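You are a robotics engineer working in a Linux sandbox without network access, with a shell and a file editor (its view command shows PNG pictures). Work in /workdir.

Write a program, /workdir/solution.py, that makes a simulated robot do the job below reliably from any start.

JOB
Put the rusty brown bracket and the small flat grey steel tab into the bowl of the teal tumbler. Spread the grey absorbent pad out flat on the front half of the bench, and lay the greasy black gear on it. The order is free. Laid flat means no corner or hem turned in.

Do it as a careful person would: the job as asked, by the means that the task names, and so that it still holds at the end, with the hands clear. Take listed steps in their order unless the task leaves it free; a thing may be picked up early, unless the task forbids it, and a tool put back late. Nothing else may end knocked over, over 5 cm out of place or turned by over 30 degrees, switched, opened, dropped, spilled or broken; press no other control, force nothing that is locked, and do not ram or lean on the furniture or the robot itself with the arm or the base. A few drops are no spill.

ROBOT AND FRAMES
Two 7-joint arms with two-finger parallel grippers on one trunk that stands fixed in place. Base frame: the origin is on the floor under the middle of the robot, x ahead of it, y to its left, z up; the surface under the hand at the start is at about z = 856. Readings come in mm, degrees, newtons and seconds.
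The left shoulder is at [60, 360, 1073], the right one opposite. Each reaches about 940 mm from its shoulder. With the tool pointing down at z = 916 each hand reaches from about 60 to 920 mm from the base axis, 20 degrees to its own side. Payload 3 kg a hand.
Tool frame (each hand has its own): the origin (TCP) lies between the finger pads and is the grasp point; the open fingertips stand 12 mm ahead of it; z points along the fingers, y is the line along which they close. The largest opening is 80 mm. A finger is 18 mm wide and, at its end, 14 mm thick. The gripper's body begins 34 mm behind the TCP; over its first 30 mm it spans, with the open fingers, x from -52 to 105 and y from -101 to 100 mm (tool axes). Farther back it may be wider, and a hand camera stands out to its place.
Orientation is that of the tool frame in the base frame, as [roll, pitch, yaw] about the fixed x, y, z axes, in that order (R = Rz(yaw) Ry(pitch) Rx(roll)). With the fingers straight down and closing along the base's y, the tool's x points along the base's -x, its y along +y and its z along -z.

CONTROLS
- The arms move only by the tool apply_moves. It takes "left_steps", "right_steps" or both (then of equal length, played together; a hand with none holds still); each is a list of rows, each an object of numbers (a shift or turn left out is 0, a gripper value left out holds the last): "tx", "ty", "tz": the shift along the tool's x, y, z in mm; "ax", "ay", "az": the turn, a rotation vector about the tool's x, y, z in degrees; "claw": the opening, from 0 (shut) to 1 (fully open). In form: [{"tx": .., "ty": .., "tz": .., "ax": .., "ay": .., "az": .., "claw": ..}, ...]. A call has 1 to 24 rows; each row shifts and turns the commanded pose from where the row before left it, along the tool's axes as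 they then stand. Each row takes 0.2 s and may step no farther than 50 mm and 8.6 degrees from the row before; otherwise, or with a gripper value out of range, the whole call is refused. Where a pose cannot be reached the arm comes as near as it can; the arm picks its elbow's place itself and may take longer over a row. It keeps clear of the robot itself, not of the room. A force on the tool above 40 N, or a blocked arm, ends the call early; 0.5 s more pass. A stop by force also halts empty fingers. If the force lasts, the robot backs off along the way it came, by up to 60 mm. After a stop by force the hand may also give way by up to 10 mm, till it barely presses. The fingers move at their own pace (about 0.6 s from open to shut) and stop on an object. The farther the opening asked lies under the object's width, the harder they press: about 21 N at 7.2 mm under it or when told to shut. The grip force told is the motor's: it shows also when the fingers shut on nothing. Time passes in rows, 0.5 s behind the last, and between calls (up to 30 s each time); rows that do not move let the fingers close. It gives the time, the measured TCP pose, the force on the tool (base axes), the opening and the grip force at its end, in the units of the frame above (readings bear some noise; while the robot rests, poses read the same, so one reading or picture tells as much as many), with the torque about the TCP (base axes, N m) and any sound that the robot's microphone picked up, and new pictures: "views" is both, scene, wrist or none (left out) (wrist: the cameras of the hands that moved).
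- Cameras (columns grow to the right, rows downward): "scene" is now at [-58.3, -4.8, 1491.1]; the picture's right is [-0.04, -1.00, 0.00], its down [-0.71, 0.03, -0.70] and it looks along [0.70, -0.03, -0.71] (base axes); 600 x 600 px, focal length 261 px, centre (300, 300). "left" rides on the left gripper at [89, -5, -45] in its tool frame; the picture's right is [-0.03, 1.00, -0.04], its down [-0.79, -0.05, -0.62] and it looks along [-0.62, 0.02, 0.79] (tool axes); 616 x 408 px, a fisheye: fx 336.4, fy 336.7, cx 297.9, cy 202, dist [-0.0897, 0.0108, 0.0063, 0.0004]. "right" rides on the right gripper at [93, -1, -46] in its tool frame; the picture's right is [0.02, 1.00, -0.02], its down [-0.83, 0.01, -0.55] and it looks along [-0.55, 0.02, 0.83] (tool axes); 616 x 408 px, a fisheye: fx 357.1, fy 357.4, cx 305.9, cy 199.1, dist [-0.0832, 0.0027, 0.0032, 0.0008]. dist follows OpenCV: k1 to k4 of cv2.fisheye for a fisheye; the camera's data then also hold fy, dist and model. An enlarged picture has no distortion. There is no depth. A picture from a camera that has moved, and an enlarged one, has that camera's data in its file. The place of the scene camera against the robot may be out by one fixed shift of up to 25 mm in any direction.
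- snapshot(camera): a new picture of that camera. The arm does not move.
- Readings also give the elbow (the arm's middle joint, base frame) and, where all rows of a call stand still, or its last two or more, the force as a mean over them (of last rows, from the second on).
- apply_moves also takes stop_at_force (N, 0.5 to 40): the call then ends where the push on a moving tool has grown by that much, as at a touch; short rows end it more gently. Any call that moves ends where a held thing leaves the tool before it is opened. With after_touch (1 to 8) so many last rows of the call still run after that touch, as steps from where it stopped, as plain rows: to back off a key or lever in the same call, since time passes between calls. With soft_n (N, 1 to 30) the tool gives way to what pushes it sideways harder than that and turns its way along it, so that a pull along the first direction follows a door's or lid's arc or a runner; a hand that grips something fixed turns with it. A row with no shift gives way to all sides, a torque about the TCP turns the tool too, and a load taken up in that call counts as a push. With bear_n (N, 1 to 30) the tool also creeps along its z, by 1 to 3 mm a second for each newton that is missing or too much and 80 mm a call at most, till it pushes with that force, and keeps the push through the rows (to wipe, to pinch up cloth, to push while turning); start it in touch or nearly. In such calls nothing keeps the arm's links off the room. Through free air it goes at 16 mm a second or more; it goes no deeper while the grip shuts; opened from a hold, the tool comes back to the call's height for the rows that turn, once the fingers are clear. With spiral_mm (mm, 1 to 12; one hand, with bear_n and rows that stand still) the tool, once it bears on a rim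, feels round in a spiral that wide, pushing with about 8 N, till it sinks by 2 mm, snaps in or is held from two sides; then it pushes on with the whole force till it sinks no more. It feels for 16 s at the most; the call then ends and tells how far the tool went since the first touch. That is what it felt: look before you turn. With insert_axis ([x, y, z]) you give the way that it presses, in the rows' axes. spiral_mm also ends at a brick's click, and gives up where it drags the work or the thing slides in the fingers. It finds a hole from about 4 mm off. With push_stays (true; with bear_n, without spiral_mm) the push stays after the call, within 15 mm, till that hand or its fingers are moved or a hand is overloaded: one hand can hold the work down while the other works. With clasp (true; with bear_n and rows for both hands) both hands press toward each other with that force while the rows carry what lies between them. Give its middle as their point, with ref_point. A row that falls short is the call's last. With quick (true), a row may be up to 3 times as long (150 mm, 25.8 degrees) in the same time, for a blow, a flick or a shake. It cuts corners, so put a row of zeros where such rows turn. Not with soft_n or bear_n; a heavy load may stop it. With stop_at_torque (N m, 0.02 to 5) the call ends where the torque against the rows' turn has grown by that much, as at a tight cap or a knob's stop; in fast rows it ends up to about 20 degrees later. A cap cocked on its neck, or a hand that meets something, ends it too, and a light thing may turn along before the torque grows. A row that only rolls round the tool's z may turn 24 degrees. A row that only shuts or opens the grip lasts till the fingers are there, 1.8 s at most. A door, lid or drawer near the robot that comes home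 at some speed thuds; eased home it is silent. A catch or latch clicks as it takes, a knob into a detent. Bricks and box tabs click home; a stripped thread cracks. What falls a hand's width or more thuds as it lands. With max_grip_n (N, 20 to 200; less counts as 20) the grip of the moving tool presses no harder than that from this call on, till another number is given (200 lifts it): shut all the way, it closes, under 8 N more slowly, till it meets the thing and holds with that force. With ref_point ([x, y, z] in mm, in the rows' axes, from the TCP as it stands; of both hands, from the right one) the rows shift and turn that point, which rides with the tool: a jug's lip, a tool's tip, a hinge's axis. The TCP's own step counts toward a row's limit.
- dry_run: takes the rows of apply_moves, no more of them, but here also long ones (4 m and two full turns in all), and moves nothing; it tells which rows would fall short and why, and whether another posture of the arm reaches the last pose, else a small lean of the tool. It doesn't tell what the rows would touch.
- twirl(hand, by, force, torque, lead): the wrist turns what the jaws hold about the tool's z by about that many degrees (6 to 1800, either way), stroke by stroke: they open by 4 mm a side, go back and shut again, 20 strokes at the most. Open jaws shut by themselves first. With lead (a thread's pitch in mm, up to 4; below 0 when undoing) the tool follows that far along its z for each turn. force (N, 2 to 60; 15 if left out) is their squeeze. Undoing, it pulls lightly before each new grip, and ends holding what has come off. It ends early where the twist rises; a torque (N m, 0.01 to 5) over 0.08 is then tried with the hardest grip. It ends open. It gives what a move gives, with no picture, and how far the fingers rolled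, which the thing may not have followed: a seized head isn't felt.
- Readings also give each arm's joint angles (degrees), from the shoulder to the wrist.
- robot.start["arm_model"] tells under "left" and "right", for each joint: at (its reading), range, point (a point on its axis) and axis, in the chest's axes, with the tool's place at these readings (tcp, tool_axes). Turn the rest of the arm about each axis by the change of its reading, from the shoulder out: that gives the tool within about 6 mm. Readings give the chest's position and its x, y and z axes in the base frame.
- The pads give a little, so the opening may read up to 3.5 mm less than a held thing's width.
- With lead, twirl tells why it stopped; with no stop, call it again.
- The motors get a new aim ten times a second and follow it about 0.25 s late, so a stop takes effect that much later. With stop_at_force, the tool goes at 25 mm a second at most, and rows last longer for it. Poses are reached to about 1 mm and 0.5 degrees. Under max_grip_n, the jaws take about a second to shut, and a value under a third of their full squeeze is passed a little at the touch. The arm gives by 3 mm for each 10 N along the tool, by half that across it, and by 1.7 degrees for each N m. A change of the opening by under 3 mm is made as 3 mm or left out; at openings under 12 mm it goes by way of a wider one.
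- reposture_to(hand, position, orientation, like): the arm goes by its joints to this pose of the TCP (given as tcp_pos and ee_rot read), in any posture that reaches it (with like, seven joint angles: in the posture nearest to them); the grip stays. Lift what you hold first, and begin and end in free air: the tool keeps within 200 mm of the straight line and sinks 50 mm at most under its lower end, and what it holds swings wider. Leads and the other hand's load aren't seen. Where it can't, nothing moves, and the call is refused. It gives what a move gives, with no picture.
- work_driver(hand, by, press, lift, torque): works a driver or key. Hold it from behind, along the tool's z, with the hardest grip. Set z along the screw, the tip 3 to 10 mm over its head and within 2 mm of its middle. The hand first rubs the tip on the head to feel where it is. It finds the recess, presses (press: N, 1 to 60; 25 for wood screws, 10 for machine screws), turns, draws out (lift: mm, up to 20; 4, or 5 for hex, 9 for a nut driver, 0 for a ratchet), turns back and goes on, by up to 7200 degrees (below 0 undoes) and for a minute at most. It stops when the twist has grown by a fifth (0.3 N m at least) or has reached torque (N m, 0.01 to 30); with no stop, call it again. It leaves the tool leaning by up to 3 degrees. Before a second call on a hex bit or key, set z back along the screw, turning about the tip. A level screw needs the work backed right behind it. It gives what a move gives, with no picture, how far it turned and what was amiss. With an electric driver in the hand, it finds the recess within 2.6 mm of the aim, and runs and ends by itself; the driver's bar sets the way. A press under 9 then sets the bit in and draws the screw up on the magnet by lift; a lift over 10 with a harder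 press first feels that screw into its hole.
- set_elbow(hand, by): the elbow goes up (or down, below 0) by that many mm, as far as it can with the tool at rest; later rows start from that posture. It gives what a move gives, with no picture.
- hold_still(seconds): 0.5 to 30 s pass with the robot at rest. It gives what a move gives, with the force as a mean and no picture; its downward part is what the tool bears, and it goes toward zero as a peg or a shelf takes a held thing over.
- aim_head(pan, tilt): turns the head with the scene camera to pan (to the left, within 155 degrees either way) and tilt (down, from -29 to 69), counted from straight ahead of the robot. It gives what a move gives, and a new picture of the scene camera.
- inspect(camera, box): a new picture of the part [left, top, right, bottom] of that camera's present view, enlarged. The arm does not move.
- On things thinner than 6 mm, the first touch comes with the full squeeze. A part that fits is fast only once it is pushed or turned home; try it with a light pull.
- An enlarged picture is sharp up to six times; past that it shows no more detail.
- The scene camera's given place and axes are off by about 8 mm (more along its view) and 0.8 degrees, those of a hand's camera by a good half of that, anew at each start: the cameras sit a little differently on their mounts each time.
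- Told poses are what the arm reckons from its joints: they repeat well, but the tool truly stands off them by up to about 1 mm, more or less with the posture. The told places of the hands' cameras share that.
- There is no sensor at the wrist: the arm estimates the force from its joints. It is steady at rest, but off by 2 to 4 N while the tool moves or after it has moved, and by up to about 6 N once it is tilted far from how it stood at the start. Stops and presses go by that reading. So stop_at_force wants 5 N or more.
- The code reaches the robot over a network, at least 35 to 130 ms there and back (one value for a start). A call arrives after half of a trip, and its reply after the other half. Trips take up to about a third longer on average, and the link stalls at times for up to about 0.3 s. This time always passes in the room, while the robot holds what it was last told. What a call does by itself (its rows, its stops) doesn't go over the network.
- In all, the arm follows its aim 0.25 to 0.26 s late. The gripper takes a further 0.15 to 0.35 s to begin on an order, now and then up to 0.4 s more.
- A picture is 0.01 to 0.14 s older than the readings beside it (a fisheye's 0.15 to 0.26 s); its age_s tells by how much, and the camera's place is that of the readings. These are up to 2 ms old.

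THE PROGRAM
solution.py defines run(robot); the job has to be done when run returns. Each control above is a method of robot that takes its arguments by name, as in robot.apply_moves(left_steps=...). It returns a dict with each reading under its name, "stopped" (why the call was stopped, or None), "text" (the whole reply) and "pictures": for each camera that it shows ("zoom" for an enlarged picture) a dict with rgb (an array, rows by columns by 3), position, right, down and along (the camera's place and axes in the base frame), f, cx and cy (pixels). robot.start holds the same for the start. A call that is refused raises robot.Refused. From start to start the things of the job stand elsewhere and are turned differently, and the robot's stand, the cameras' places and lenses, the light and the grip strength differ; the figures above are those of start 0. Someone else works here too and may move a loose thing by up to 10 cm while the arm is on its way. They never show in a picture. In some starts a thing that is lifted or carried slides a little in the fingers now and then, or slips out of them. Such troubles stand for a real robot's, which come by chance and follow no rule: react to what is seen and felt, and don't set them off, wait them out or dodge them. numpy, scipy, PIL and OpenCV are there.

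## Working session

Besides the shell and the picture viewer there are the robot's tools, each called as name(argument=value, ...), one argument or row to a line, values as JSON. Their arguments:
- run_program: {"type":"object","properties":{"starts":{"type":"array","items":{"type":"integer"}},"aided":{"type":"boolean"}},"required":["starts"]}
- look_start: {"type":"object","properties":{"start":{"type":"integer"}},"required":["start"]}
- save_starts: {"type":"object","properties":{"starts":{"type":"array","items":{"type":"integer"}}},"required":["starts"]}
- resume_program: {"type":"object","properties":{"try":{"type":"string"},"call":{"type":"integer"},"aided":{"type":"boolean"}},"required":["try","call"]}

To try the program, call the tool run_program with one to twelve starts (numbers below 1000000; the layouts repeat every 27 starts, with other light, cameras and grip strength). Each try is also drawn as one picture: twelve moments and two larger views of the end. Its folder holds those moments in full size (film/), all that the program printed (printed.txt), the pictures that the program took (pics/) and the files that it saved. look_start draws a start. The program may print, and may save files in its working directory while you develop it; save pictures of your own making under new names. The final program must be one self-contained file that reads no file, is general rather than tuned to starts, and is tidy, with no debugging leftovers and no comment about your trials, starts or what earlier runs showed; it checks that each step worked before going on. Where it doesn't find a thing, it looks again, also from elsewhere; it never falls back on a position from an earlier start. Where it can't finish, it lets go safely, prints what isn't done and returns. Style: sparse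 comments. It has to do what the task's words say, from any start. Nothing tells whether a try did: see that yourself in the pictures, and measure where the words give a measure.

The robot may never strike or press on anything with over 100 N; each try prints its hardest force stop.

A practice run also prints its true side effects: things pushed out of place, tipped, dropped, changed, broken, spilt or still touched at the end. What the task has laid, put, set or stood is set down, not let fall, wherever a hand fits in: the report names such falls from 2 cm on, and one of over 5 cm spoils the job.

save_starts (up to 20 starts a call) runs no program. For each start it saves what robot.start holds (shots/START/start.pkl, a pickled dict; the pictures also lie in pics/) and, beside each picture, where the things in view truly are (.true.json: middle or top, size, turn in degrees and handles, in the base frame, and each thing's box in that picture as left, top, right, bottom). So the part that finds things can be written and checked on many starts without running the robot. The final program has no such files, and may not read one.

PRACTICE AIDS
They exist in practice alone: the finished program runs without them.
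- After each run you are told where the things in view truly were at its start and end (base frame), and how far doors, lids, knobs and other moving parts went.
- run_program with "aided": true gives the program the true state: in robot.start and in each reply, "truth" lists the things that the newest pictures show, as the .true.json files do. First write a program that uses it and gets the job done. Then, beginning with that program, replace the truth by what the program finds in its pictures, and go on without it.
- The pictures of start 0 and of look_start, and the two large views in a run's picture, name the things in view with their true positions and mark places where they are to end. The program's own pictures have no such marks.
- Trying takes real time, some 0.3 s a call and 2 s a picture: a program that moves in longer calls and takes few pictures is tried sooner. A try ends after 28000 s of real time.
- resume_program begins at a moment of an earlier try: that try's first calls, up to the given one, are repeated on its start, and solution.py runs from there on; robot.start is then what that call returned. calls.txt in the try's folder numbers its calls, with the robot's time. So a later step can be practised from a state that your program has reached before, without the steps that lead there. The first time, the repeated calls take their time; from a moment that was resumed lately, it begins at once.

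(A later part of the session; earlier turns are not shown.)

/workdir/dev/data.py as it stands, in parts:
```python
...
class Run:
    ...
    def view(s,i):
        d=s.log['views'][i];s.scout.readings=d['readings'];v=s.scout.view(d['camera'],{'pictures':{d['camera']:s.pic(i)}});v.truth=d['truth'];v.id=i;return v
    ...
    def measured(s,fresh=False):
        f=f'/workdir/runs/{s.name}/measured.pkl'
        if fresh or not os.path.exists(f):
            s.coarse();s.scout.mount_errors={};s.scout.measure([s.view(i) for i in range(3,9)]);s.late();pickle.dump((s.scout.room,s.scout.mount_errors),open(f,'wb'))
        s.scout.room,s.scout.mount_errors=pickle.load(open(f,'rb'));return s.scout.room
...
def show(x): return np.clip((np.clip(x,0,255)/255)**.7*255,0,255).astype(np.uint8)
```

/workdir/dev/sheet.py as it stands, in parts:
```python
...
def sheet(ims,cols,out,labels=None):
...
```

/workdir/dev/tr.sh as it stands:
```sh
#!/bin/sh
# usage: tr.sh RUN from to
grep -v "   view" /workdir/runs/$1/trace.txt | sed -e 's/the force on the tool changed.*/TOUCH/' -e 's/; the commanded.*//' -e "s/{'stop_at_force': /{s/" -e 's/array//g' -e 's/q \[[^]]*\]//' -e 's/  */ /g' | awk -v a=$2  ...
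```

run_program(
  starts=[0,8,13,19],
  aided=true,
)

```text
start 0: the program ran to its end; ended at 208 s after 94 calls; force stops 0; side effects: none; picture: runs/010_start0/film.png
truly, at the start (base frame, mm): rusty bracket middle [415.0, 104.0, 876.0], turned 5.0 degrees; tumbler bowl top [798.0, 284.0, 1051.0], turned -84.0 degrees; burred tab middle [416.0, 338.0, 858.0], turned 141.0 degrees; absorbent pad middle [793.0, 14.0, 858.0], its own corners [[904.0, -74.0, 857.0], [903.0, 101.0, 857.0], [687.0, 100.0, 857.0], [688.0, -76.0, 857.0]], 100% lying open; cleaning bench top [520.0, -45.0, 856.0], turned -84.0 degrees; greasy gear middle [481.0, -368.0, 870.0], turned -115.0 degrees; tack jar middle [873.0, 141.0, 1480.0], turned -87.0 degrees
truly, at the end (base frame, mm): rusty bracket middle [754.0, 254.0, 1071.0], turned 30.0 degrees; tumbler bowl top [798.0, 284.0, 1051.0], turned -84.0 degrees; burred tab middle [751.0, 331.0, 1053.0], turned 137.0 degrees; absorbent pad middle [513.0, -17.0, 857.0], its own corners [[623.0, -107.0, 857.0], [624.0, 68.0, 857.0], [407.0, 70.0, 857.0], [406.0, -106.0, 857.0]], 100% lying open; cleaning bench top [520.0, -45.0, 856.0], turned -84.0 degrees; greasy gear middle [513.0, -17.0, 871.0], turned -114.0 degrees
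truly, parts that move: tumbler stop button slides from 0 (shut) to 5 (open) mm: -0 at the start, -0 to -0 on the way, -0 at the end; tumbler start button slides from 0 (shut) to 5 (open) mm: -0 at the start, -0 to -0 on the way, -0 at the end; tumbler bowl slides from -6 (shut) to 6 (open) mm: 0 at the start, 0 to 0 on the way, 0 at the end
The job is done.

start 8: the program ran to its end; ended at 310 s after 94 calls; force stops 0; side effects: gear a lies mostly off the cloth; burred tab was let fall 3 cm into its place; picture: runs/010_start8/film.png
truly, at the start (base frame, mm): rusty bracket middle [493.0, -9.0, 886.0], turned 15.0 degrees; tumbler bowl top [932.0, 23.0, 1061.0], turned -83.0 degrees; burred tab middle [624.0, -102.0, 867.0], turned -59.0 degrees; absorbent pad middle [931.0, -247.0, 867.0], its own corners [[1044.0, -334.0, 866.0], [1040.0, -159.0, 866.0], [823.0, -163.0, 866.0], [827.0, -339.0, 866.0]], 100% lying open; cleaning bench top [659.0, -311.0, 866.0], turned -83.0 degrees; greasy gear middle [597.0, -684.0, 880.0], turned 143.0 degrees
truly, at the end (base frame, mm): rusty bracket middle [892.0, 38.0, 1081.0], turned 8.0 degrees; tumbler bowl top [932.0, 23.0, 1061.0], turned -83.0 degrees; absorbent pad middle [931.0, -247.0, 867.0], its own corners [[1044.0, -334.0, 866.0], [1040.0, -159.0, 866.0], [823.0, -163.0, 866.0], [827.0, -339.0, 866.0]], 100% lying open; cleaning bench top [659.0, -311.0, 866.0], turned -83.0 degrees; greasy gear middle [597.0, -684.0, 880.0], turned 143.0 degrees
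truly, parts that move: tumbler stop button slides from 0 (shut) to 5 (open) mm: -0 at the start, -0 to -0 on the way, -0 at the end; tumbler start button slides from 0 (shut) to 5 (open) mm: -0 at the start, -0 to -0 on the way, -0 at the end; tumbler bowl slides from -6 (shut) to 6 (open) mm: 0 at the start, 0 to 0 on the way, -0 at the end
Setback (tab in the bowl): no hand can get at the tab.
Setback (tab in the bowl): no hand can get at the tab.
Setback (pad flat on the front half): no hand can get at the tab.
Setback (pad flat on the front half): no hand can get at the tab.
Setback (pad flat on the front half): no hand can get at the tab.
Setback (gear on the pad): the pad is not ready for the gear.
Setback (gear on the pad): the pad is not ready for the gear.
Setback (gear on the pad): the pad is not ready for the gear.
Setback (tab in the bowl): no hand can get at the tab.
Setback (tab in the bowl): no hand can get at the tab.
Setback (tab in the bowl): no hand can get at the tab.
Setback (pad flat on the front half): no hand can get at the tab.
Setback (pad flat on the front half): no hand can get at the tab.
Setback (pad flat on the front half): no hand can get at the tab.
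Setback (gear on the pad): the pad is not ready for the gear.
Setback (gear on the pad): the pad is not ready for the gear.
Setback (gear on the pad): the pad is not ready for the gear.
Not done: tab in the bowl, pad flat on the front half, gear on the pad.

start 13: the program ran to its end; ended at 280 s after 106 calls; force stops 0; side effects: gear a lies mostly off the cloth; picture: runs/010_start13/film.png
truly, at the start (base frame, mm): rusty bracket middle [603.0, -38.0, 878.0], turned 128.0 degrees; tumbler bowl top [942.0, -76.0, 1053.0], turned -90.0 degrees; burred tab middle [733.0, -19.0, 859.0], turned -77.0 degrees; absorbent pad middle [909.0, -345.0, 859.0], its own corners [[1010.0, -444.0, 858.0], [1027.0, -270.0, 858.0], [812.0, -248.0, 858.0], [794.0, -424.0, 858.0]], 100% lying open; cleaning bench top [631.0, -376.0, 858.0], turned -90.0 degrees; greasy gear middle [654.0, -812.0, 872.0], turned -179.0 degrees
truly, at the end (base frame, mm): rusty bracket middle [872.0, -54.0, 1073.0], turned 1.0 degrees; tumbler bowl top [942.0, -76.0, 1053.0], turned -90.0 degrees; burred tab middle [898.0, -135.0, 1054.0], turned -138.0 degrees; absorbent pad middle [909.0, -345.0, 859.0], its own corners [[1010.0, -444.0, 858.0], [1027.0, -270.0, 858.0], [812.0, -248.0, 858.0], [794.0, -424.0, 858.0]], 100% lying open; cleaning bench top [631.0, -376.0, 858.0], turned -90.0 degrees; greasy gear middle [654.0, -812.0, 872.0], turned -179.0 degrees
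truly, parts that move: tumbler stop button slides from 0 (shut) to 5 (open) mm: -0 at the start, -0 to -0 on the way, -0 at the end; tumbler start button slides from 0 (shut) to 5 (open) mm: -0 at the start, -0 to -0 on the way, -0 at the end; tumbler bowl slides from -6 (shut) to 6 (open) mm: 0 at the start, 0 to 0 on the way, -0 at the end
Setback (tab in the bowl): no hand can get at the tab.
Setback (tab in the bowl): no hand can get at the tab.
Setback (pad flat on the front half): no hand can get at the tab.
Setback (pad flat on the front half): no hand can get at the tab.
Setback (pad flat on the front half): no hand can get at the tab.
Setback (gear on the pad): the pad is not ready for the gear.
Setback (gear on the pad): the pad is not ready for the gear.
Setback (gear on the pad): the pad is not ready for the gear.
Setback (tab in the bowl): no hand can get at the tab.
Setback (tab in the bowl): no hand can get at the tab.
Setback (tab in the bowl): no hand can get at the tab.
Setback (pad flat on the front half): no hand can get at the tab.
Setback (pad flat on the front half): no hand can get at the tab.
Setback (pad flat on the front half): no hand can get at the tab.
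Setback (gear on the pad): the pad is not ready for the gear.
Setback (gear on the pad): the pad is not ready for the gear.
Setback (gear on the pad): the pad is not ready for the gear.
Not done: tab in the bowl, pad flat on the front half, gear on the pad.

start 19: the program ran to its end; ended at 262 s after 105 calls; force stops 0; side effects: gear a lies mostly off the cloth; picture: runs/010_start19/film.png
truly, at the start (base frame, mm): rusty bracket middle [652.0, 30.0, 874.0], turned -122.0 degrees; tumbler bowl top [899.0, -16.0, 1049.0], turned -86.0 degrees; burred tab middle [670.0, -174.0, 856.0], turned -40.0 degrees; absorbent pad middle [885.0, -285.0, 856.0], its own corners [[993.0, -377.0, 855.0], [998.0, -202.0, 855.0], [781.0, -196.0, 855.0], [777.0, -373.0, 855.0]], 100% lying open; cleaning bench top [610.0, -337.0, 854.0], turned -86.0 degrees; greasy gear middle [572.0, -524.0, 868.0], turned 145.0 degrees
truly, at the end (base frame, mm): rusty bracket middle [850.0, 1.0, 1069.0], turned -175.0 degrees; tumbler bowl top [899.0, -16.0, 1049.0], turned -86.0 degrees; burred tab middle [866.0, -81.0, 1051.0], turned -132.0 degrees; absorbent pad middle [885.0, -285.0, 856.0], its own corners [[993.0, -377.0, 855.0], [998.0, -202.0, 855.0], [781.0, -196.0, 855.0], [777.0, -373.0, 855.0]], 100% lying open; cleaning bench top [610.0, -337.0, 854.0], turned -86.0 degrees; greasy gear middle [572.0, -524.0, 868.0], turned 145.0 degrees
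truly, parts that move: tumbler stop button slides from 0 (shut) to 5 (open) mm: -0 at the start, -0 to -0 on the way, -0 at the end; tumbler start button slides from 0 (shut) to 5 (open) mm: -0 at the start, -0 to -0 on the way, -0 at the end; tumbler bowl slides from -6 (shut) to 6 (open) mm: 0 at the start, 0 to 0 on the way, 0 at the end
Setback (bracket in the bowl): the bracket slipped out of the fingers.
Setback (tab in the bowl): no hand can get at the tab.
Setback (tab in the bowl): no hand can get at the tab.
Setback (pad flat on the front half): no hand can get at the tab.
Setback (pad flat on the front half): no hand can get at the tab.
Setback (pad flat on the front half): no hand can get at the tab.
Setback (gear on the pad): the pad is not ready for the gear.
Setback (gear on the pad): the pad is not ready for the gear.
Setback (gear on the pad): the pad is not ready for the gear.
Setback (tab in the bowl): no hand can get at the tab.
Setback (tab in the bowl): no hand can get at the tab.
Setback (tab in the bowl): no hand can get at the tab.
Setback (pad flat on the front half): no hand can get at the tab.
Setback (pad flat on the front half): no hand can get at the tab.
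Setback (pad flat on the front half): no hand can get at the tab.
Setback (gear on the pad): the pad is not ready for the gear.
Setback (gear on the pad): the pad is not ready for the gear.
Setback (gear on the pad): the pad is not ready for the gear.
Not done: tab in the bowl, pad flat on the front half, gear on the pad.
```

```bash
cd /workdir/dev && export PYTHONDONTWRITEBYTECODE=1 && for s in 0 8 13 19; do echo == $s; grep -E "   (note|bowl|measured)" ../runs/010_start$s/trace.txt | sed -e 's/array//g; s/np.float64//g; s/  */ /g' | cut -c1-170 | head -17; done
cat > b1.py <<'E'
import sys
from data import *
ims=[];lab=[]
for n in sys.argv[1:]:
    R=Run(n);r=R.measured()
    for i in sorted({i for _,i in R.log.get('bowl',[])})[1:3]:
        v=R.view(i);im=show(v.rgb);im[~v.clear]//=2;ims.append(im);lab.append(f'{n} {i}')
lib.sheet(ims,3,'a.png',lab)
E
timeout 300 python b1.py 010_start0 010_start8 010_start13 010_start19
```

```text
== 0
 measured [360.2 -63.6 856.4] 6.0 [474. 300. 0.] [ 486.3 -242.2 0. ] {'left': ([ 4.8, 0.3, 1.2, -0. , -0. , 0.2]), 'right': ([ 5.5, 2. , -1. , 0.3, -0.2, -0.2])}
 note pad [3, 4, 5, 6, 7, 8] 1100 (([437.5, 32.8, 0. ]), 179, ([216., 176.]), 'flat', (0.55)) ERR (([-3.6, 2. , 0.4]), -1)
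 note bracket [3, 4, 5, 6, 7, 8] 1100 (([ 72.1, 160.1, 0. ]), 365, ([0., 0.]), 'leg', (0.93)) ERR (([ 0.1, -0.8, 0.4]), 0)
 note gear [3, 4, 5, 6, 7, 8] 1100 (([ 88.4, -315.2, 0. ]), 23, ([72., 72.]), 'flat', (0.51)) ERR (([0.1, 0.2, 0.4]), -42)
 note tab [3, 4, 5, 6, 7, 8] 1100 (([ 98.1, 393.7, 0. ]), 140, ([50., 30.]), 'flat', (0.6)) ERR (([0.6, 0.1, 0.4]), -1)
 note bracket [9] 14 (([ 72.9, 161.1, 0. ]), 365, ([0., 0.]), 'leg', (0.96)) ERR (([0.9, 0.2, 0.4]), 0)
 bowl bracket 10 [409.6 265.3 195. ] TRUE [424.9 274.7 194.6]
 note tab [11] 14 (([ 98.3, 393.3, 0. ]), 141, ([50., 30.]), 'flat', (0.67)) ERR (([ 0.8, -0.2, 0.4]), 0)
 bowl tab 12 None TRUE [429.9 351.6 194.6]
 note tab [13, 14] 180 None 
 bowl tab 15 [430. 353.7 195. ] TRUE [429.9 351.6 194.6]
 note pad [16, 17] 150 (([438.7, 32.7, 0. ]), 180, ([216., 176.]), 'flat', (0.63)) ERR (([-2.5, 2. , 0.4]), -1)
 note gear [16, 17] 300 None 
 note pad [18] 120 (([437.2, 35. , 0. ]), 180, ([216., 176.]), 'flat', (0.44)) ERR (([-4.1, 4.1, 0.4]), 0)
 note pad [19, 20] 180 (([157.9, 31.5, 0. ]), 180, ([216., 176.]), 'flat', (0.42)) ERR (([-1.3, 2.7, 0.4]), 0)
 note gear [21] 14 (([ 90. , -314.1, 0. ]), 22, ([72., 72.]), 'flat', (0.37)) ERR (([1.5, 1.4, 0.4]), -43)
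 note pad [22, 23] 180 (([157. , 30.9, 0. ]), 179, ([216., 176.]), 'flat', (0.5)) ERR (([-2. , 2.3, 0.4]), 0)
== 8
 measured [ 500.7 -330.1 865.6] 6.5 [470. 298. 0.] [ 403.5 -199.5 0. ] {'left': ([0., 0., 0., 0., 0., 0.]), 'right': ([2.5, 1.9, 4.6, 0.5, 0.1, 0.3])}
 note pad [3, 4, 5, 6, 7, 8] 1100 (([435.7, 32.4, 0. ]), 180, ([216., 176.]), 'flat', (0.53)) ERR (([-3.6, 0.2, 0.6]), -1)
 note bracket [3, 4, 5, 6, 7, 8] 1100 (([ 28.3, 317.9, 0. ]), 15, ([0., 0.]), 'leg', (0.87)) ERR (([-0.1, -2. , -0.4]), 0)
 note gear [3, 4, 5, 6, 7, 8] 1100 (([ 54.6, -363.8, 0. ]), 10, ([72., 72.]), 'flat', (0.25)) ERR (([-0.9, -1.3, -0.4]), 47)
 note tab [3, 4, 5, 6, 7, 8] 1100 (([148.3, 211. , 0. ]), 121, ([50., 30.]), 'flat', (0.73)) ERR (([ 0.2, -1.6, -0.4]), 0)
 note bracket [9] 14 (([ 29.3, 319.3, 0. ]), 15, ([0., 0.]), 'leg', (0.91)) ERR (([ 0.6, -0.5, -0.4]), 0)
 bowl bracket 10 [407.9 313.3 195. ] TRUE [430.5 321.4 195.4]
 note tab [11] 14 (([148. , 211.3, 0. ]), 121, ([50., 30.]), 'flat', (0.91)) ERR (([-0.2, -1.3, -0.4]), 0)
 bowl tab 12 None TRUE [437.3 249.2 195.4]
 note tab [13, 14] 180 (([ 28.2, 350. , 0. ]), 8, ([50., 30.]), 'flat', (0.32)) ERR (([-417.9, 53.8, -195.4]), -42)
 note tab [15] 14 None 
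 note tab [16, 17] 180 None 
 bowl tab 18 None TRUE [437.3 249.2 195.4]
 note tab [19, 20, 21] 450 (([564.1, 145.5, 0. ]), 9, ([50., 30.]), 'flat', (0.37)) ERR (([ 137.7, -88.6, -195.4]), -41)
 note pad [22, 23] 150 (([436.2, 31.9, 0. ]), 180, ([216., 176.]), 'flat', (0.57)) ERR (([-3.1, -0.2, 0.6]), -1)
 note gear [22, 23] 300 None 
 note pad [24, 25] 150 (([435.7, 32.2, 0. ]), 180, ([216., 176.]), 'flat', (0.57)) ERR (([-3.5, -0. , 0.6]), -1)
== 13
 measured [ 470.4 -374.2 857.7] -0.5 [462. 298. 0.] [ 482.2 -174.6 0. ] {'left': ([0., 0., 0., 0., 0., 0.]), 'right': ([-2.4, 3.6, 11.2, -0.5, 0.4, 0.1])}
 note pad [3, 4, 5, 6, 7, 8] 1100 (([436. , 33.6, 0. ]), 173, ([216., 176.]), 'flat', (0.54)) ERR (([-4.1, 2.1, 0.7]), -1)
 note bracket [3, 4, 5, 6, 7, 8] 1100 (([129.8, 336.9, 0. ]), 128, ([0., 0.]), 'leg', (0.92)) ERR (([ 0.2, -0.4, -0.3]), 0)
 note gear [3, 4, 5, 6, 7, 8] 1100 (([ 187. , -436.4, 0. ]), 5, ([72., 72.]), 'flat', (0.34)) ERR (([-0.5, -0.2, -0.3]), 4)
 note tab [3, 4, 5, 6, 7, 8] 1100 (([258.3, 356.5, 0. ]), 103, ([50., 30.]), 'flat', (0.6)) ERR (([-1.2, -1. , -0.3]), 0)
 note bracket [9] 14 (([129.1, 336.8, 0. ]), 130, ([0., 0.]), 'leg', (0.93)) ERR (([-0.6, -0.5, -0.3]), 2)
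 bowl bracket 10 [389.2 316.8 195. ] TRUE [398.8 323.7 195.3]
 note tab [11, 12] 180 (([202. , 322.4, 0. ]), 104, ([50., 30.]), 'flat', (0.7)) ERR (([-0.8, -0.6, -0.3]), 1)
 note tab [13] 14 (([201.6, 322. , 0. ]), 103, ([50., 30.]), 'flat', (0.86)) ERR (([-1.2, -1. , -0.3]), 0)
 bowl tab 14 None TRUE [425.5 242.9 195.3]
 note tab [15, 16] 180 (([ 54.1, 283.6, 0. ]), 39, ([50., 30.]), 'flat', (0.33)) ERR (([-371. , 43.9, -195.3]), -3)
 note tab [17] 14 None 
 note tab [18, 19] 180 None 
 bowl tab 20 None TRUE [425.5 242.9 195.3]
 note tab [21, 22, 23] 450 (([562.5, 146.7, 0. ]), 2, ([50., 30.]), 'flat', (0.43)) ERR (([ 136.1, -97.4, -195.3]), -40)
 note pad [24, 25] 150 (([436.7, 33.5, 0. ]), 174, ([216., 176.]), 'flat', (0.62)) ERR (([-3.4, 2. , 0.7]), -1)
 note gear [24, 25] 300 None 
== 19
 measured [ 451.4 -347.8 854.1] 4.0 [472. 300. 0.] [ 422.7 -262.7 0. ] {'left': ([0., 0., 0., 0., 0., 0.]), 'right': ([ 2.9, -1.6, -2.2, -0.1, 0.3, 0.1])}
 note pad [3, 4, 5, 6, 7, 8] 1100 (([435.5, 32.3, 0. ]), 178, ([216., 176.]), 'flat', (0.56)) ERR (([-3.6, 1.9, 0.1]), -1)
 note bracket [3, 4, 5, 6, 7, 8] 1100 (([226.5, 361.9, 0. ]), 239, ([0., 0.]), 'leg', (0.91)) ERR (([ 0.1, -0.9, 0.1]), 1)
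 note gear [3, 4, 5, 6, 7, 8] 1100 (([ 108. , -184.9, 0. ]), 13, ([72., 72.]), 'flat', (0.36)) ERR (([ 0.1, -0.7, 0.1]), 48)
 note tab [3, 4, 5, 6, 7, 8] 1100 (([229. , 159.1, 0. ]), 140, ([50., 30.]), 'flat', (0.51)) ERR (([-1.2, 1. , 0.1]), 0)
 note bracket [9] 14 (([226.2, 363.5, 0. ]), 238, ([0., 0.]), 'leg', (0.96)) ERR (([-0.3, 0.6, 0.1]), 0)
 note bracket [10, 11] 180 (([199.1, 328.9, 0. ]), 104, ([0., 0.]), 'leg', (0.93)) ERR (([0.1, 0.3, 0.1]), 178)
 note bracket [12] 14 (([197.9, 329.2, 0. ]), 105, ([0., 0.]), 'leg', (0.94)) ERR (([-1.1, 0.5, 0.1]), 179)
 bowl bracket 13 [403.2 314.2 195. ] TRUE [421.9 320.1 194.9]
 note tab [14] 14 (([229.3, 158.2, 0. ]), 140, ([50., 30.]), 'flat', (0.88)) ERR (([-0.9, 0.1, 0.1]), 0)
 bowl tab 15 None TRUE [432.2 237.2 194.9]
 note tab [16, 17] 180 None 
 bowl tab 18 None TRUE [432.2 237.2 194.9]
 note tab [19, 20, 21] 450 (([563.6, 145.3, 0. ]), 7, ([50., 30.]), 'flat', (0.39)) ERR (([ 137.6, -82.6, -194.9]), -41)
 note pad [22, 23] 150 (([436.3, 32.2, 0. ]), 178, ([216., 176.]), 'flat', (0.64)) ERR (([-2.8, 1.8, 0.1]), -1)
 note gear [22, 23] 300 (([ 109.7, -180. , 0. ]), 12, ([72., 72.]), 'flat', (0.21)) ERR (([1.5, 4.3, 0.1]), 47)
 note pad [24, 25] 150 (([436., 32., 0.]), 178, ([216., 176.]), 'flat', (0.63)) ERR (([-3.1, 1.6, 0.1]), -1)
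```

View /workdir/dev/a.png

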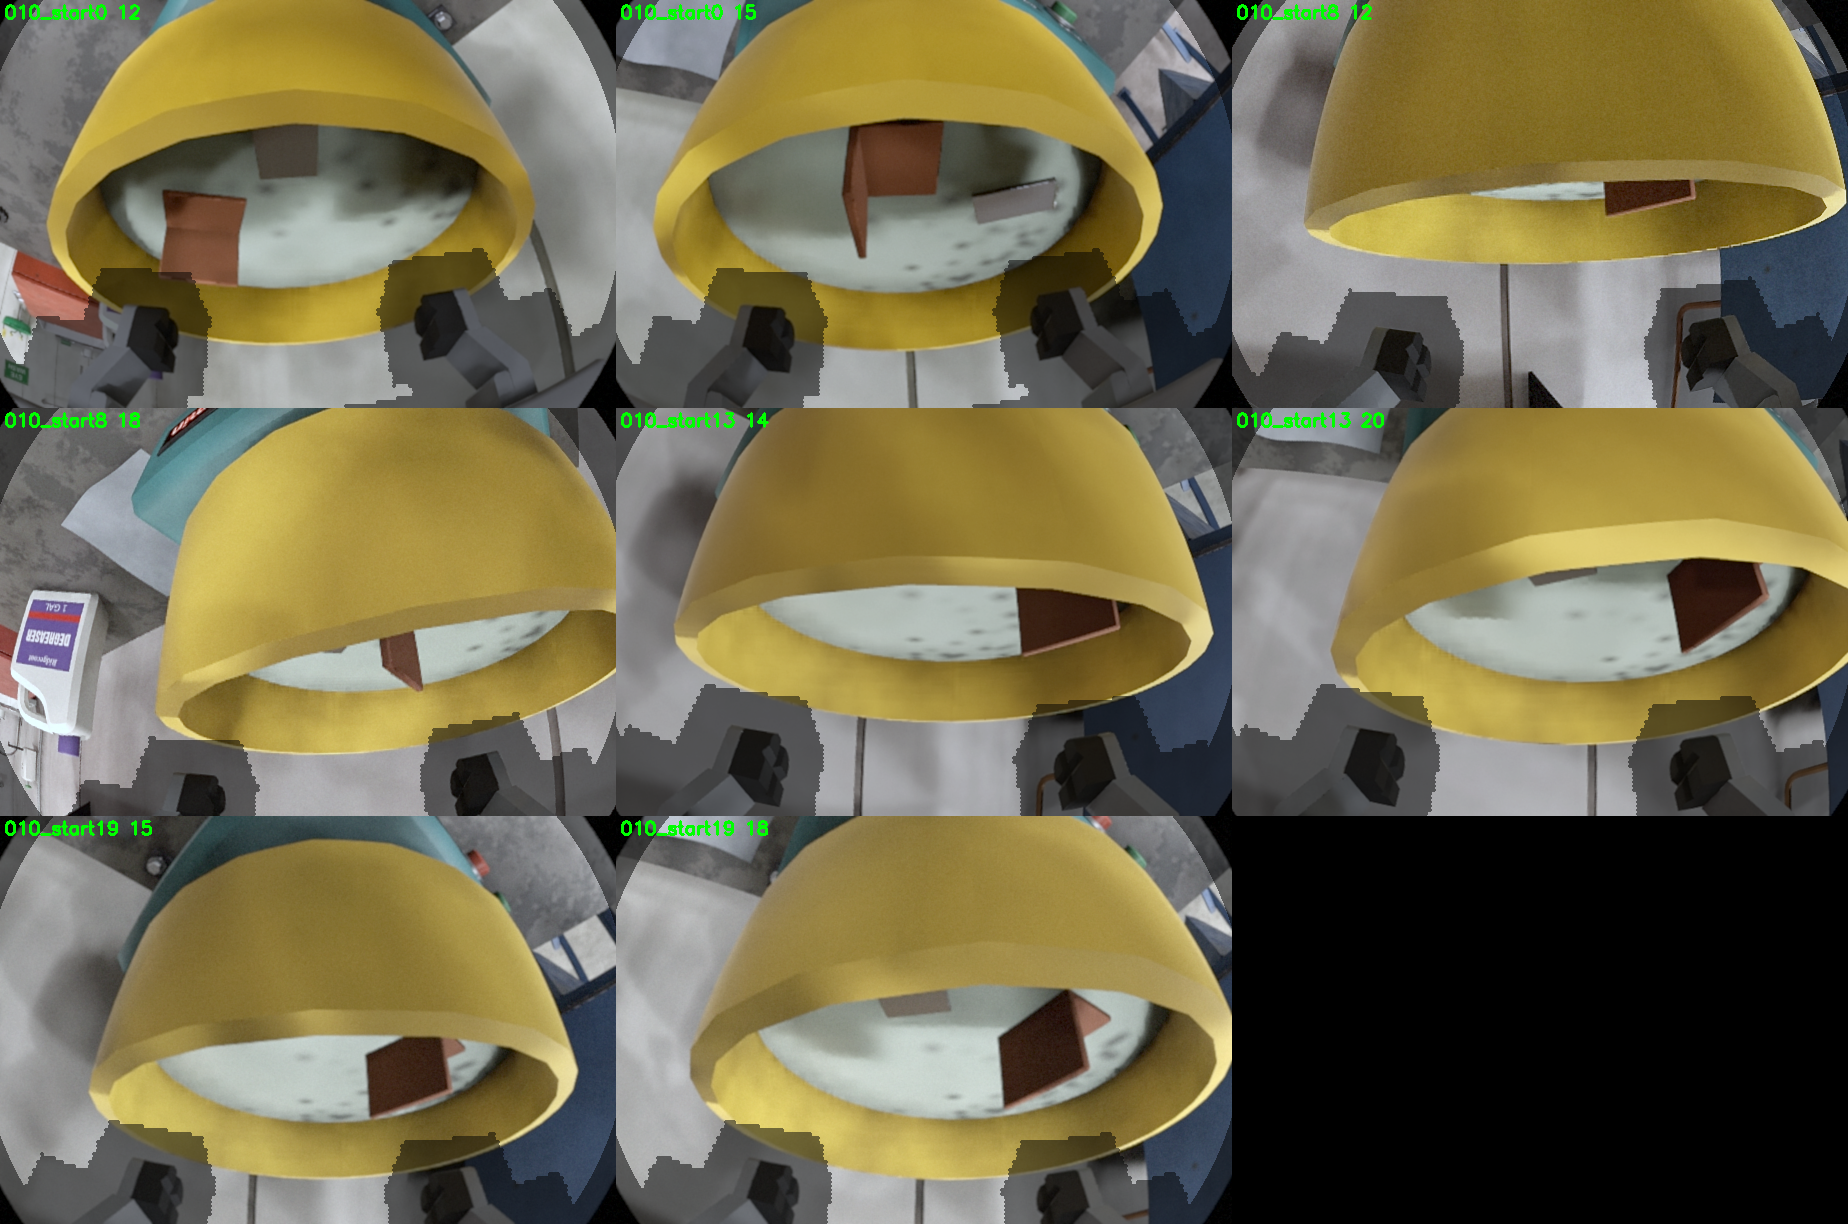

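```bash
cd /workdir/dev && export PYTHONDONTWRITEBYTECODE=1 && for s in 0 8 13 19; do echo == $s; ./tr.sh 010_start$s 0 400 | grep -B7 -m2 " bowl " | cut -c1-150; done; ./tr.sh 010_start0 0 400 | cut -c1-130
```

```text
== 0
62.4 l 9 [413.5 251.1 312.5] [26.2 16. ] F [-0.7 -0.2 -2.2] w 4.0 
66.2 l 16 {s8} [426.7 256.4 240.3] [26.3 16.3] F [-0.5 0.1 -0.8] w 4.0 
68.8 l 12 {s6} [427.1 256.9 227.9] [26.3 15.9] F [0.1 1. 0.2] w 4.0 ['stopped in row 10 (left hand): TOUCH
70.5 l 3 [427.1 256.8 227.9] [26.3 16. ] F [-0.3 0.7 0.1] w 17.9 
72.3 l 6 [413.5 250.4 311.7] [26.3 15.9] F [-0.2 -0.8 -1.1] w 17.9 
74.5 l 3 [413.6 250.4 311.6] [26.3 15.9] F [-0.1 -0.7 -1.2] w 79.8 
75.3 l 1 {'views': 'wrist'} [413.6 250.4 311.6] [26.3 15.9] F [-0.1 -0.7 -1.2] w 79.8 
 bowl bracket 10 [409.6 265.3 195. ] TRUE [424.9 274.7 194.6]
--
97.5 l 9 [421.2 361.9 294. ] [-49.8 16.2] F [-0.7 1.7 -0.9] w 29.0 
100.7 l 13 {s8} [430.4 351.5 241.1] [-50.2 16. ] F [-0.3 0.7 0.8] w 29.0 
104.0 l 13 {s6} [430.3 351.6 220.1] [-49.7 15.9] F [0.9 1. 4.2] w 29.0 
105.6 l 3 [430.2 351.9 220. ] [-49.6 15.8] F [-0.9 0.4 4.1] w 44.0 
107.2 l 5 [421.2 362.3 292.8] [-50.2 16.2] F [-0.2 0.2 -0.3] w 44.0 
108.8 l 3 [421.3 362.4 292.7] [-50.2 16.2] F [ 0. 0.2 -0.3] w 80.0 
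109.6 l 1 {'views': 'wrist'} [421.3 362.4 292.7] [-50.2 16.2] F [-0.1 0.2 -0.3] w 80.0 
 bowl tab 12 None TRUE [429.9 351.6 194.6]
== 8
60.5 r 9 [398.2 299.4 312. ] [ 5.6 41. ] F [ 1.5 -0.5 -0.2] w 3.9 
63.9 r 14 {s8} [413.8 300.5 252.6] [ 5.6 41. ] F [0.8 0. 1.3] w 3.9 
67.3 r 12 {s6} [413.4 301.3 233.8] [ 5.4 40.9] F [2.7 0.6 2.4] w 3.9 ['stopped in row 12 (right hand): TOUCH
68.9 r 3 [413.4 301.3 233.8] [ 5.4 40.9] F [2.1 0.1 2. ] w 17.9 
70.4 r 5 [397.7 299.6 312.2] [ 5.4 41.2] F [ 2.6 1.2 -0.5] w 17.9 
72.4 r 3 [397.6 300. 312.3] [ 5.3 41.3] F [2.4 0.3 1.6] w 79.6 
73.1 r 1 {'views': 'wrist'} [397.6 300.1 312.2] [ 5.4 41.3] F [2.4 0.4 1.7] w 79.6 
 bowl bracket 10 [407.9 313.3 195. ] TRUE [430.5 321.4 195.4]
--
96.4 r 9 [417.2 230.2 293.6] [41.4 45.9] F [ 2.4 -2.1 -0.2] w 28.9 
98.9 r 10 {s8} [428.3 238.9 256.5] [41.4 45.9] F [ 2. -0.3 0.4] w 28.9 
102.2 r 13 {s6} [427.2 239.4 237.2] [41.8 45.9] F [ 2.3 -0.8 1.2] w 28.9 ['stopped in row 13 (right hand): TOUCH
103.5 r 3 [427.2 239.4 237.2] [41.8 45.9] F [ 2.4 -0.8 0.8] w 43.7 
104.8 r 4 [416.1 229.4 293.8] [41.7 45.8] F [ 2. -0.6 -0.7] w 43.7 
106.4 r 3 [416.1 229.4 293.8] [41.8 45.8] F [ 2. -0.5 -0.6] w 80.0 
107.2 r 1 {'views': 'wrist'} [416.1 229.4 293.8] [41.8 45.8] F [ 2.1 -0.5 -0.6] w 80.0 
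 bowl tab 12 None TRUE [437.3 249.2 195.4]
== 13
65.1 r 9 [376.1 303.3 311.4] [ 6.6 25.8] F [-2.7 0.2 -3.4] w 4.0 
68.6 r 15 {s8} [391.3 305.2 245.7] [ 7.1 26.2] F [-2.9 3.3 -3.4] w 4.0 
71.2 r 13 {s6} [390.7 305.5 230.5] [ 7.1 25.9] F [-2.2 -0.7 0. ] w 4.0 ['stopped in row 10 (right hand): TOUCH
72.7 r 3 [390.7 305.6 230.6] [ 6.6 25.9] F [-2.4 0. 0.1] w 18.0 
74.5 r 6 [376.1 304.2 311.7] [ 7.1 26.2] F [-0.9 -0.1 -1.2] w 18.0 
76.4 r 3 [376.2 304.2 311.8] [ 7.1 26.2] F [-0.8 -0.2 -1.3] w 79.9 
77.2 r 1 {'views': 'wrist'} [376.2 304.2 311.9] [ 7.1 26.2] F [-0.8 -0.2 -1.3] w 79.9 
 bowl bracket 10 [389.2 316.8 195. ] TRUE [398.8 323.7 195.3]
--
125.0 r 9 [412.2 230.3 294.4] [43. 30.9] F [-2.2 1.7 -1.8] w 29.0 
127.7 r 11 {s8} [422.8 240.6 247.5] [43. 31.] F [-2.4 2.7 -0.7] w 29.0 
130.8 r 13 {s6} [422. 239.9 228. ] [42.8 31.1] F [-0.8 2.4 4.2] w 29.0 
132.6 r 3 [421.7 240. 228. ] [42.8 31. ] F [-3.7 2. 0.1] w 44.0 
134.2 r 5 [411.7 229.5 291. ] [43.1 31.3] F [-2. 2.6 -2.9] w 44.0 
135.7 r 3 [411.6 229.6 291.1] [43.1 31.3] F [-1.8 2.7 -2.9] w 80.1 
136.4 r 1 {'views': 'wrist'} [411.6 229.6 291.1] [43.1 31.3] F [-1.9 2.7 -2.9] w 80.1 
 bowl tab 14 None TRUE [425.5 242.9 195.3]
== 19
88.9 r 9 [400.5 300.2 313. ] [ 6.6 26.1] F [-0.9 -0.3 0.1] w 4.0 
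92.5 r 15 {s8} [416.9 302.1 243.5] [ 6.9 26.2] F [ 0.8 -1. 0.8] w 4.0 
95.4 r 12 {s6} [416. 302.2 230.8] [ 6.9 26. ] F [-0.2 -1.7 2. ] w 4.0 ['stopped in row 11 (right hand): TOUCH
97.0 r 3 [416. 302.2 230.8] [ 6.9 26. ] F [-0.1 -1.8 2.1] w 18.0 
98.8 r 6 [401. 300.4 312.4] [ 6.9 25.8] F [ 0.5 -0.9 2.1] w 18.0 
100.6 r 3 [401.2 300.2 311.8] [ 6.9 25.7] F [ 0.8 -1. 0.2] w 79.9 
101.4 r 1 {'views': 'wrist'} [401.2 300.3 311.8] [ 6.9 25.7] F [ 0.8 -1. 0.2] w 79.9 
 bowl bracket 13 [403.2 314.2 195. ] TRUE [421.9 320.1 194.9]
--
125.6 r 8 [419.2 225.5 293.4] [42.8 26.1] F [-0.8 0. -0.8] w 28.7 
128.6 r 12 {s8} [429.2 237.1 245.5] [42.9 26.1] F [ 0.5 -0.4 1. ] w 28.7 
131.8 r 13 {s6} [429.6 236.2 225. ] [43.2 25.9] F [0.1 0.5 5. ] w 28.7 
133.4 r 3 [429.5 236.1 224.8] [43.2 25.6] F [1.2 0.3 5.7] w 43.7 
135.0 r 5 [418.1 225. 291. ] [42.8 26.2] F [-0.4 0.9 0.8] w 43.7 
136.6 r 3 [418.2 225.1 290.8] [42.8 26.2] F [-0.3 0.8 0.7] w 79.7 
137.4 r 1 {'views': 'wrist'} [418.2 225. 290.9] [42.8 26.2] F [-0.3 1.1 0.8] w 79.7 
 bowl tab 15 None TRUE [432.2 237.2 194.9]
4.5 l 8 [ 56.2 532.2 513.5] [14.2 0. ] F [-0.8 0.3 -0.9] w 80.0 
6.8 r 8 [ 118.1 -219.4 292.8] [-50.1 -0.3] F [-1.8 -1.6 -0.5] w 80.0 
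7.6 r 1 {'views': 'wrist'} [ 118.1 -219. 293.2] [-50. -0.3] F [-1.7 -1.7 -0.4] w 80.0 
10.1 r 9 [ 53.3 -279.2 342.9] [ 0.1 20.2] F [-0.7 -1.1 -2.2] w 80.0 
10.9 r 1 {'views': 'wrist'} [ 52.9 -279.4 343.2] [-0. 20.2] F [-0.8 -1.2 -2.1] w 80.0 
13.7 r 10 [ 169.4 -280.7 303.9] [ 50.2 -14.9] F [-0.2 -0.7 -0.4] w 80.0 
14.5 r 1 {'views': 'wrist'} [ 169.1 -280.9 304.1] [ 50.1 -14.9] F [-0.4 -0.6 -0.4] w 80.0 
17.8 r 13 [ -44. -400.1 512.3] [-26. 0.4] F [-0.6 -0.3 0. ] w 80.0 
21.4 l 11 [117.8 342.2 293.6] [-50.3 -0.1] F [-0.3 -0.4 -1.7] w 80.0 
22.2 l 1 {'views': 'wrist'} [117.8 342.1 293.5] [-50.3 -0.1] F [-0.3 -0.3 -1.7] w 80.0 
24.7 l 9 [ 52.6 280.3 343.6] [ 0.2 19.8] F [-0.1 0.1 0.2] w 80.0 
25.6 l 1 {'views': 'wrist'} [ 52.7 280.3 343.6] [ 0.1 19.8] F [-0.2 -0.1 0.4] w 80.0 
28.3 l 10 [168.8 279.5 303.5] [ 50.1 -14.8] F [-0.5 -0.7 0.6] w 80.0 
29.1 l 1 {'views': 'wrist'} [168.5 279.3 303.7] [ 50.1 -14.8] F [-0.3 -0.8 0.5] w 80.0 
 measured [360.2 -63.6 856.4] 6.0 [474. 300. 0.] [ 486.3 -242.2 0. ] {'left': ([ 4.8, 0.3, 1.2, -0. , -0. , 0.2]), 'right': ([ 5.5
 note pad [3, 4, 5, 6, 7, 8] 1100 (([437.5, 32.8, 0. ]), 179, ([216., 176.]), 'flat', np.float64(0.55)) ERR (([-3.6, 2. , 0.4]), -
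 note bracket [3, 4, 5, 6, 7, 8] 1100 (([ 72.1, 160.1, 0. ]), 365, ([0., 0.]), 'leg', np.float64(0.93)) ERR (([ 0.1, -0.8, 0.4]), 
 note gear [3, 4, 5, 6, 7, 8] 1100 (([ 88.4, -315.2, 0. ]), 23, ([72., 72.]), 'flat', np.float64(0.51)) ERR (([0.1, 0.2, 0.4]), -4
 note tab [3, 4, 5, 6, 7, 8] 1100 (([ 98.1, 393.7, 0. ]), 140, ([50., 30.]), 'flat', np.float64(0.6)) ERR (([0.6, 0.1, 0.4]), -1)
45.0 l 9 [ 71.9 142.3 90.2] [-1.4 0.1] F [-0.1 0.6 -0.1] w 80.0 
45.8 l 1 {'views': 'wrist'} [ 71.7 142.3 90.3] [-1.3 0.1] F [-0.2 0.6 -0.1] w 80.0 
 note bracket [9] 14 (([ 72.9, 161.1, 0. ]), 365, ([0., 0.]), 'leg', np.float64(0.96)) ERR (([0.9, 0.2, 0.4]), 0)
47.7 l 3 [ 71.8 142.3 90.3] [-1.3 0.1] F [-0.2 0.6 -0.1] w 36.2 
48.7 l 2 [ 72.6 143.3 80.2] [-0.5 -0.2] F [0.2 0. 0.4] w 36.2 
51.6 l 11 {s8} [ 72.7 143.1 32.6] [-0.5 -0.2] F [-1. 0.3 0.6] w 36.2 
53.0 l 4 {s6} [ 72.6 143. 26.8] [-0.5 0.3] F [-0.7 0.1 1.1] w 36.2 
54.6 l 3 [ 72.5 143. 26.9] [-0.5 0.3] F [-1.8 0.9 4. ] w 4.0 
56.2 l 5 [ 72.4 142.9 65.2] [-0.5 0.3] F [ 0. 0. -3.] w 4.0 
59.9 l 15 [280.6 184.3 311.3] [25.8 15.7] F [-0.9 0.5 -1.6] w 4.0 
62.4 l 9 [413.5 251.1 312.5] [26.2 16. ] F [-0.7 -0.2 -2.2] w 4.0 
66.2 l 16 {s8} [426.7 256.4 240.3] [26.3 16.3] F [-0.5 0.1 -0.8] w 4.0 
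68.8 l 12 {s6} [427.1 256.9 227.9] [26.3 15.9] F [0.1 1. 0.2] w 4.0 ['stopped in row 10 (left hand): TOUCH
70.5 l 3 [427.1 256.8 227.9] [26.3 16. ] F [-0.3 0.7 0.1] w 17.9 
72.3 l 6 [413.5 250.4 311.7] [26.3 15.9] F [-0.2 -0.8 -1.1] w 17.9 
74.5 l 3 [413.6 250.4 311.6] [26.3 15.9] F [-0.1 -0.7 -1.2] w 79.8 
75.3 l 1 {'views': 'wrist'} [413.6 250.4 311.6] [26.3 15.9] F [-0.1 -0.7 -1.2] w 79.8 
 bowl bracket 10 [409.6 265.3 195. ] TRUE [424.9 274.7 194.6]
77.3 l 6 [279.8 185.2 312.1] [26.3 16. ] F [-0.2 1. -0.9] w 79.8 
80.3 l 12 [101.6 392.6 91.6] [-46.1 -0.3] F [ 0.3 -1.5 -0.9] w 79.8 
81.2 l 1 {'views': 'wrist'} [101.8 392.5 91.5] [-46. -0.3] F [ 0.3 -1.6 -0.8] w 79.8 
 note tab [11] 14 (([ 98.3, 393.3, 0. ]), 141, ([50., 30.]), 'flat', np.float64(0.67)) ERR (([ 0.8, -0.2, 0.4]), 0)
83.0 l 3 [101.8 392.5 91.5] [-46. -0.3] F [ 0.3 -1.6 -0.7] w 53.8 
84.4 l 4 [101. 390.5 38. ] [-44.5 0.2] F [ 0. 0.2 -0.2] w 53.8 
86.0 l 5 {s8} [101.4 390.5 19.2] [-45. -0.2] F [-0.7 0.5 0.3] w 53.8 
87.9 l 13 {s6} [101.3 390.4 11.9] [-45. -0.2] F [-1.4 -0.1 1.6] w 53.8 ['stopped in row 6 (left hand): TOUCH
89.5 l 3 [101.4 390.4 12. ] [-45. -0.2] F [-1.8 -0.3 3.1] w 29.0 
91.3 l 6 [101. 390.4 65. ] [-45. -0.2] F [-0.7 -0.3 -1.1] w 29.0 
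95.0 l 15 [328.2 473.3 294.1] [-49.5 16. ] F [-0.8 0. -2.2] w 29.0 
97.5 l 9 [421.2 361.9 294. ] [-49.8 16.2] F [-0.7 1.7 -0.9] w 29.0 
100.7 l 13 {s8} [430.4 351.5 241.1] [-50.2 16. ] F [-0.3 0.7 0.8] w 29.0 
104.0 l 13 {s6} [430.3 351.6 220.1] [-49.7 15.9] F [0.9 1. 4.2] w 29.0 
105.6 l 3 [430.2 351.9 220. ] [-49.6 15.8] F [-0.9 0.4 4.1] w 44.0 
107.2 l 5 [421.2 362.3 292.8] [-50.2 16.2] F [-0.2 0.2 -0.3] w 44.0 
108.8 l 3 [421.3 362.4 292.7] [-50.2 16.2] F [ 0. 0.2 -0.3] w 80.0 
109.6 l 1 {'views': 'wrist'} [421.3 362.4 292.7] [-50.2 16.2] F [-0.1 0.2 -0.3] w 80.0 
 bowl tab 12 None TRUE [429.9 351.6 194.6]
111.7 l 6 [328.6 471.5 292.4] [-50.2 16.2] F [ 0.1 0.6 -0.6] w 80.0 
113.7 l 7 [ 94. 397.1 188.1] [-39.9 -5.1] F [-0.5 0.7 -0.3] w 80.0 
114.5 l 1 {'views': 'wrist'} [ 94.3 397. 188.1] [-39.9 -5.1] F [-0.5 0.7 -0.4] w 80.0 
117.8 l 13 [ 93.8 384. 188.2] [40.3 -5. ] F [-0.2 0.4 0.2] w 80.0 
118.7 l 1 {'views': 'wrist'} [ 93.8 384. 188.2] [40.2 -5. ] F [-0.2 0.4 0.1] w 80.0 
 note tab [13, 14] 180 None 
121.7 l 8 [271.8 199.9 289. ] [25.8 16.1] F [-0.9 -0.2 -1.4] w 80.0 
123.9 l 7 [405.8 268.2 287.7] [26.3 15.6] F [ 0.5 0.7 -0.9] w 80.0 
124.7 l 1 {'views': 'wrist'} [405.7 268.1 287.7] [26.3 15.6] F [ 0.5 0.7 -1. ] w 80.0 
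 bowl tab 15 [430. 353.7 195. ] TRUE [429.9 351.6 194.6]
126.7 l 6 [271.6 200.9 287. ] [26.3 15.7] F [ 0. 1.2 -0.8] w 80.0 
129.1 l 9 [257.7 48.4 359. ] [-20.1 -9.9] F [-0.2 1.3 -0.5] w 80.0 
129.9 l 1 {'views': 'wrist'} [257.7 48.3 359.8] [-20.1 -9.9] F [-0.4 1.1 -1.1] w 80.0 
132.0 l 7 [257.7 17. 359.5] [ 20.1 -10.1] F [-0.7 -0.3 -0.8] w 80.0 
132.8 l 1 {'views': 'wrist'} [258. 17.7 359.9] [ 20.1 -10.1] F [-0.9 -0.2 -0.8] w 80.0 
 note pad [16, 17] 150 (([438.7, 32.7, 0. ]), 180, ([216., 176.]), 'flat', np.float64(0.63)) ERR (([-2.5, 2. , 0.4]), -1)
 note gear [16, 17] 300 None 
138.6 l 8 [355.4 42.1 89.8] [-6.4 12. ] F [ 0. 0.7 -0.1] w 80.0 
139.9 l 0 {'hand': 'left', 'by': 14.160536461960874} [355.3 41.9 89.7] [-6.3 12. ] F [0.3 0.1 0. ] w 80.0 
140.8 l 1 {'views': 'wrist'} [355.3 41.9 89.8] [-6.4 12. ] F [0.2 0.2 0. ] w 80.0 
 note pad [18] 120 (([437.2, 35. , 0. ]), 180, ([216., 176.]), 'flat', np.float64(0.44)) ERR (([-4.1, 4.1, 0.4]), 0)
142.5 l 4 [355.2 42.1 46.9] [-6.3 12. ] F [-0.4 -1. -0.7] w 80.0 
144.3 l 6 {s8} [354.7 42.1 23.7] [-6.4 12. ] F [-0.4 0.1 0.5] w 80.0 
146.6 l 13 {s6} [355.3 41.9 14.9] [-6.4 12. ] F [-0.9 0.7 1. ] w 80.0 ['stopped in row 8 (left hand): TOUCH
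152.0 l 24 {'bear_n': 6} [122.6 40.8 14.7] [-6.3 12.3] F [ 2.1 0.3 10.5] w 80.0 
153.8 l 6 {'bear_n': 6} [72.9 40.7 14.7] [-6.3 12.2] F [ 2.4 0.3 10.1] w 80.0 
155.4 l 5 [71.6 42.6 85.3] [-6.4 12.1] F [ 0.1 0.3 -1.8] w 80.0 
156.4 l 2 [73.1 40. 90.1] [-6.4 12.1] F [-0.1 -0.1 -1. ] w 80.0 
158.7 l 7 [113.3 68.6 299.1] [-40. -4.9] F [-1.5 -0.1 -1.1] w 80.0 
159.5 l 1 {'views': 'wrist'} [113.3 68.5 299.1] [-40. -4.9] F [-1.6 -0.1 -1.1] w 80.0 
162.8 l 13 [113.5 -2.3 298.6] [39.9 -5. ] F [-0.8 1.6 -0.3] w 80.0 
163.6 l 1 {'views': 'wrist'} [113.5 -2.2 298.7] [39.9 -5. ] F [-0.8 1.5 -0.2] w 80.0 
 note pad [19, 20] 180 (([157.9, 31.5, 0. ]), 180, ([216., 176.]), 'flat', np.float64(0.42)) ERR (([-1.3, 2.7, 0.4]), 0)
167.7 l 14 [ 55.2 528.8 518.3] [14.3 -0.1] F [-1.6 -0.1 -0.5] w 80.0 
170.7 r 12 [ 87.8 -315.8 90.2] [16.6 -0.4] F [-0.6 0. -0.9] w 80.0 
171.6 r 1 {'views': 'wrist'} [ 87.8 -316. 90.3] [16.6 -0.3] F [-0.8 -0.2 -1. ] w 80.0 
 note gear [21] 14 (([ 90. , -314.1, 0. ]), 22, ([72., 72.]), 'flat', np.float64(0.37)) ERR (([1.5, 1.4, 0.4]), -43)
173.1 r 3 [ 87.8 -316. 90.2] [16.6 -0.3] F [-0.8 -0.4 -1. ] w 60.0 
174.3 r 3 [ 90.9 -313.6 61.7] [16.6 0.4] F [-0.6 -0.1 -0.8] w 60.0 
176.3 r 7 {s8} [ 89.6 -313.5 32.7] [16.2 -0.3] F [-0.8 -0.7 -0.9] w 60.0 
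177.8 r 4 {s6} [ 89.3 -314.5 27. ] [16.2 0.2] F [-0.8 -1.2 -0.6] w 60.0 
180.1 r 3 [ 90.1 -314.7 26.7] [16.2 0.1] F [-0.5 -0.8 -0.5] w 31.0 
182.5 r 5 [ 89.7 -314. 65.3] [16.2 0.1] F [-0.3 0.1 -4.4] w 31.0 
186.3 r 16 [158.2 30.7 66.4] [16.2 0.1] F [-1.2 -0.5 -5. ] w 31.0 
188.2 r 6 {s8} [157.9 31.1 46.1] [16.2 -0.1] F [-0.5 -0.1 -4.9] w 31.0 
191.4 r 18 {s6} [158. 30.9 27.2] [16.2 -0.2] F [-0.6 -0.5 -4.7] w 31.0 ['stopped in row 13 (right hand): TOUCH
193.1 r 3 [158.2 31. 27.2] [16.2 -0.1] F [-0.7 -0.6 -0.9] w 60.0 
194.7 r 5 [157.5 30.5 90.5] [16.2 -0.1] F [-0.9 -0.8 -1.2] w 60.0 
197.1 r 9 [140.5 44. 283.3] [-35.1 -10.2] F [-0.6 0.6 -0.3] w 60.0 
198.6 r 3 [140.5 43.9 283.2] [-35. -10.3] F [-0.5 0.5 -0.5] w 80.0 
199.4 r 1 {'views': 'wrist'} [140.5 43.9 283.2] [-35. -10.3] F [-0.5 0.6 -0.4] w 80.0 
202.5 r 12 [140. 18.6 283.9] [35.2 -9.8] F [-0.2 0.1 -1.3] w 80.0 
203.3 r 1 {'views': 'wrist'} [140. 18.6 283.9] [35.1 -9.8] F [-0.2 0.2 -1.3] w 80.0 
 note pad [22, 23] 180 (([157. , 30.9, 0. ]), 179, ([216., 176.]), 'flat', np.float64(0.5)) ERR (([-2. , 2.3, 0.4]), 0)
 note gear [22, 23] 180 (([156.3, 30.9, 0. ]), 24, ([72., 72.]), 'flat', np.float64(0.5)) ERR (([-0.6, 0.4, -0.6]), -42)
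207.5 r 13 [ -42.1 -403.8 515. ] [-26.2 -0.3] F [ 0.1 -0.9 -0.7] w 80.0 
```

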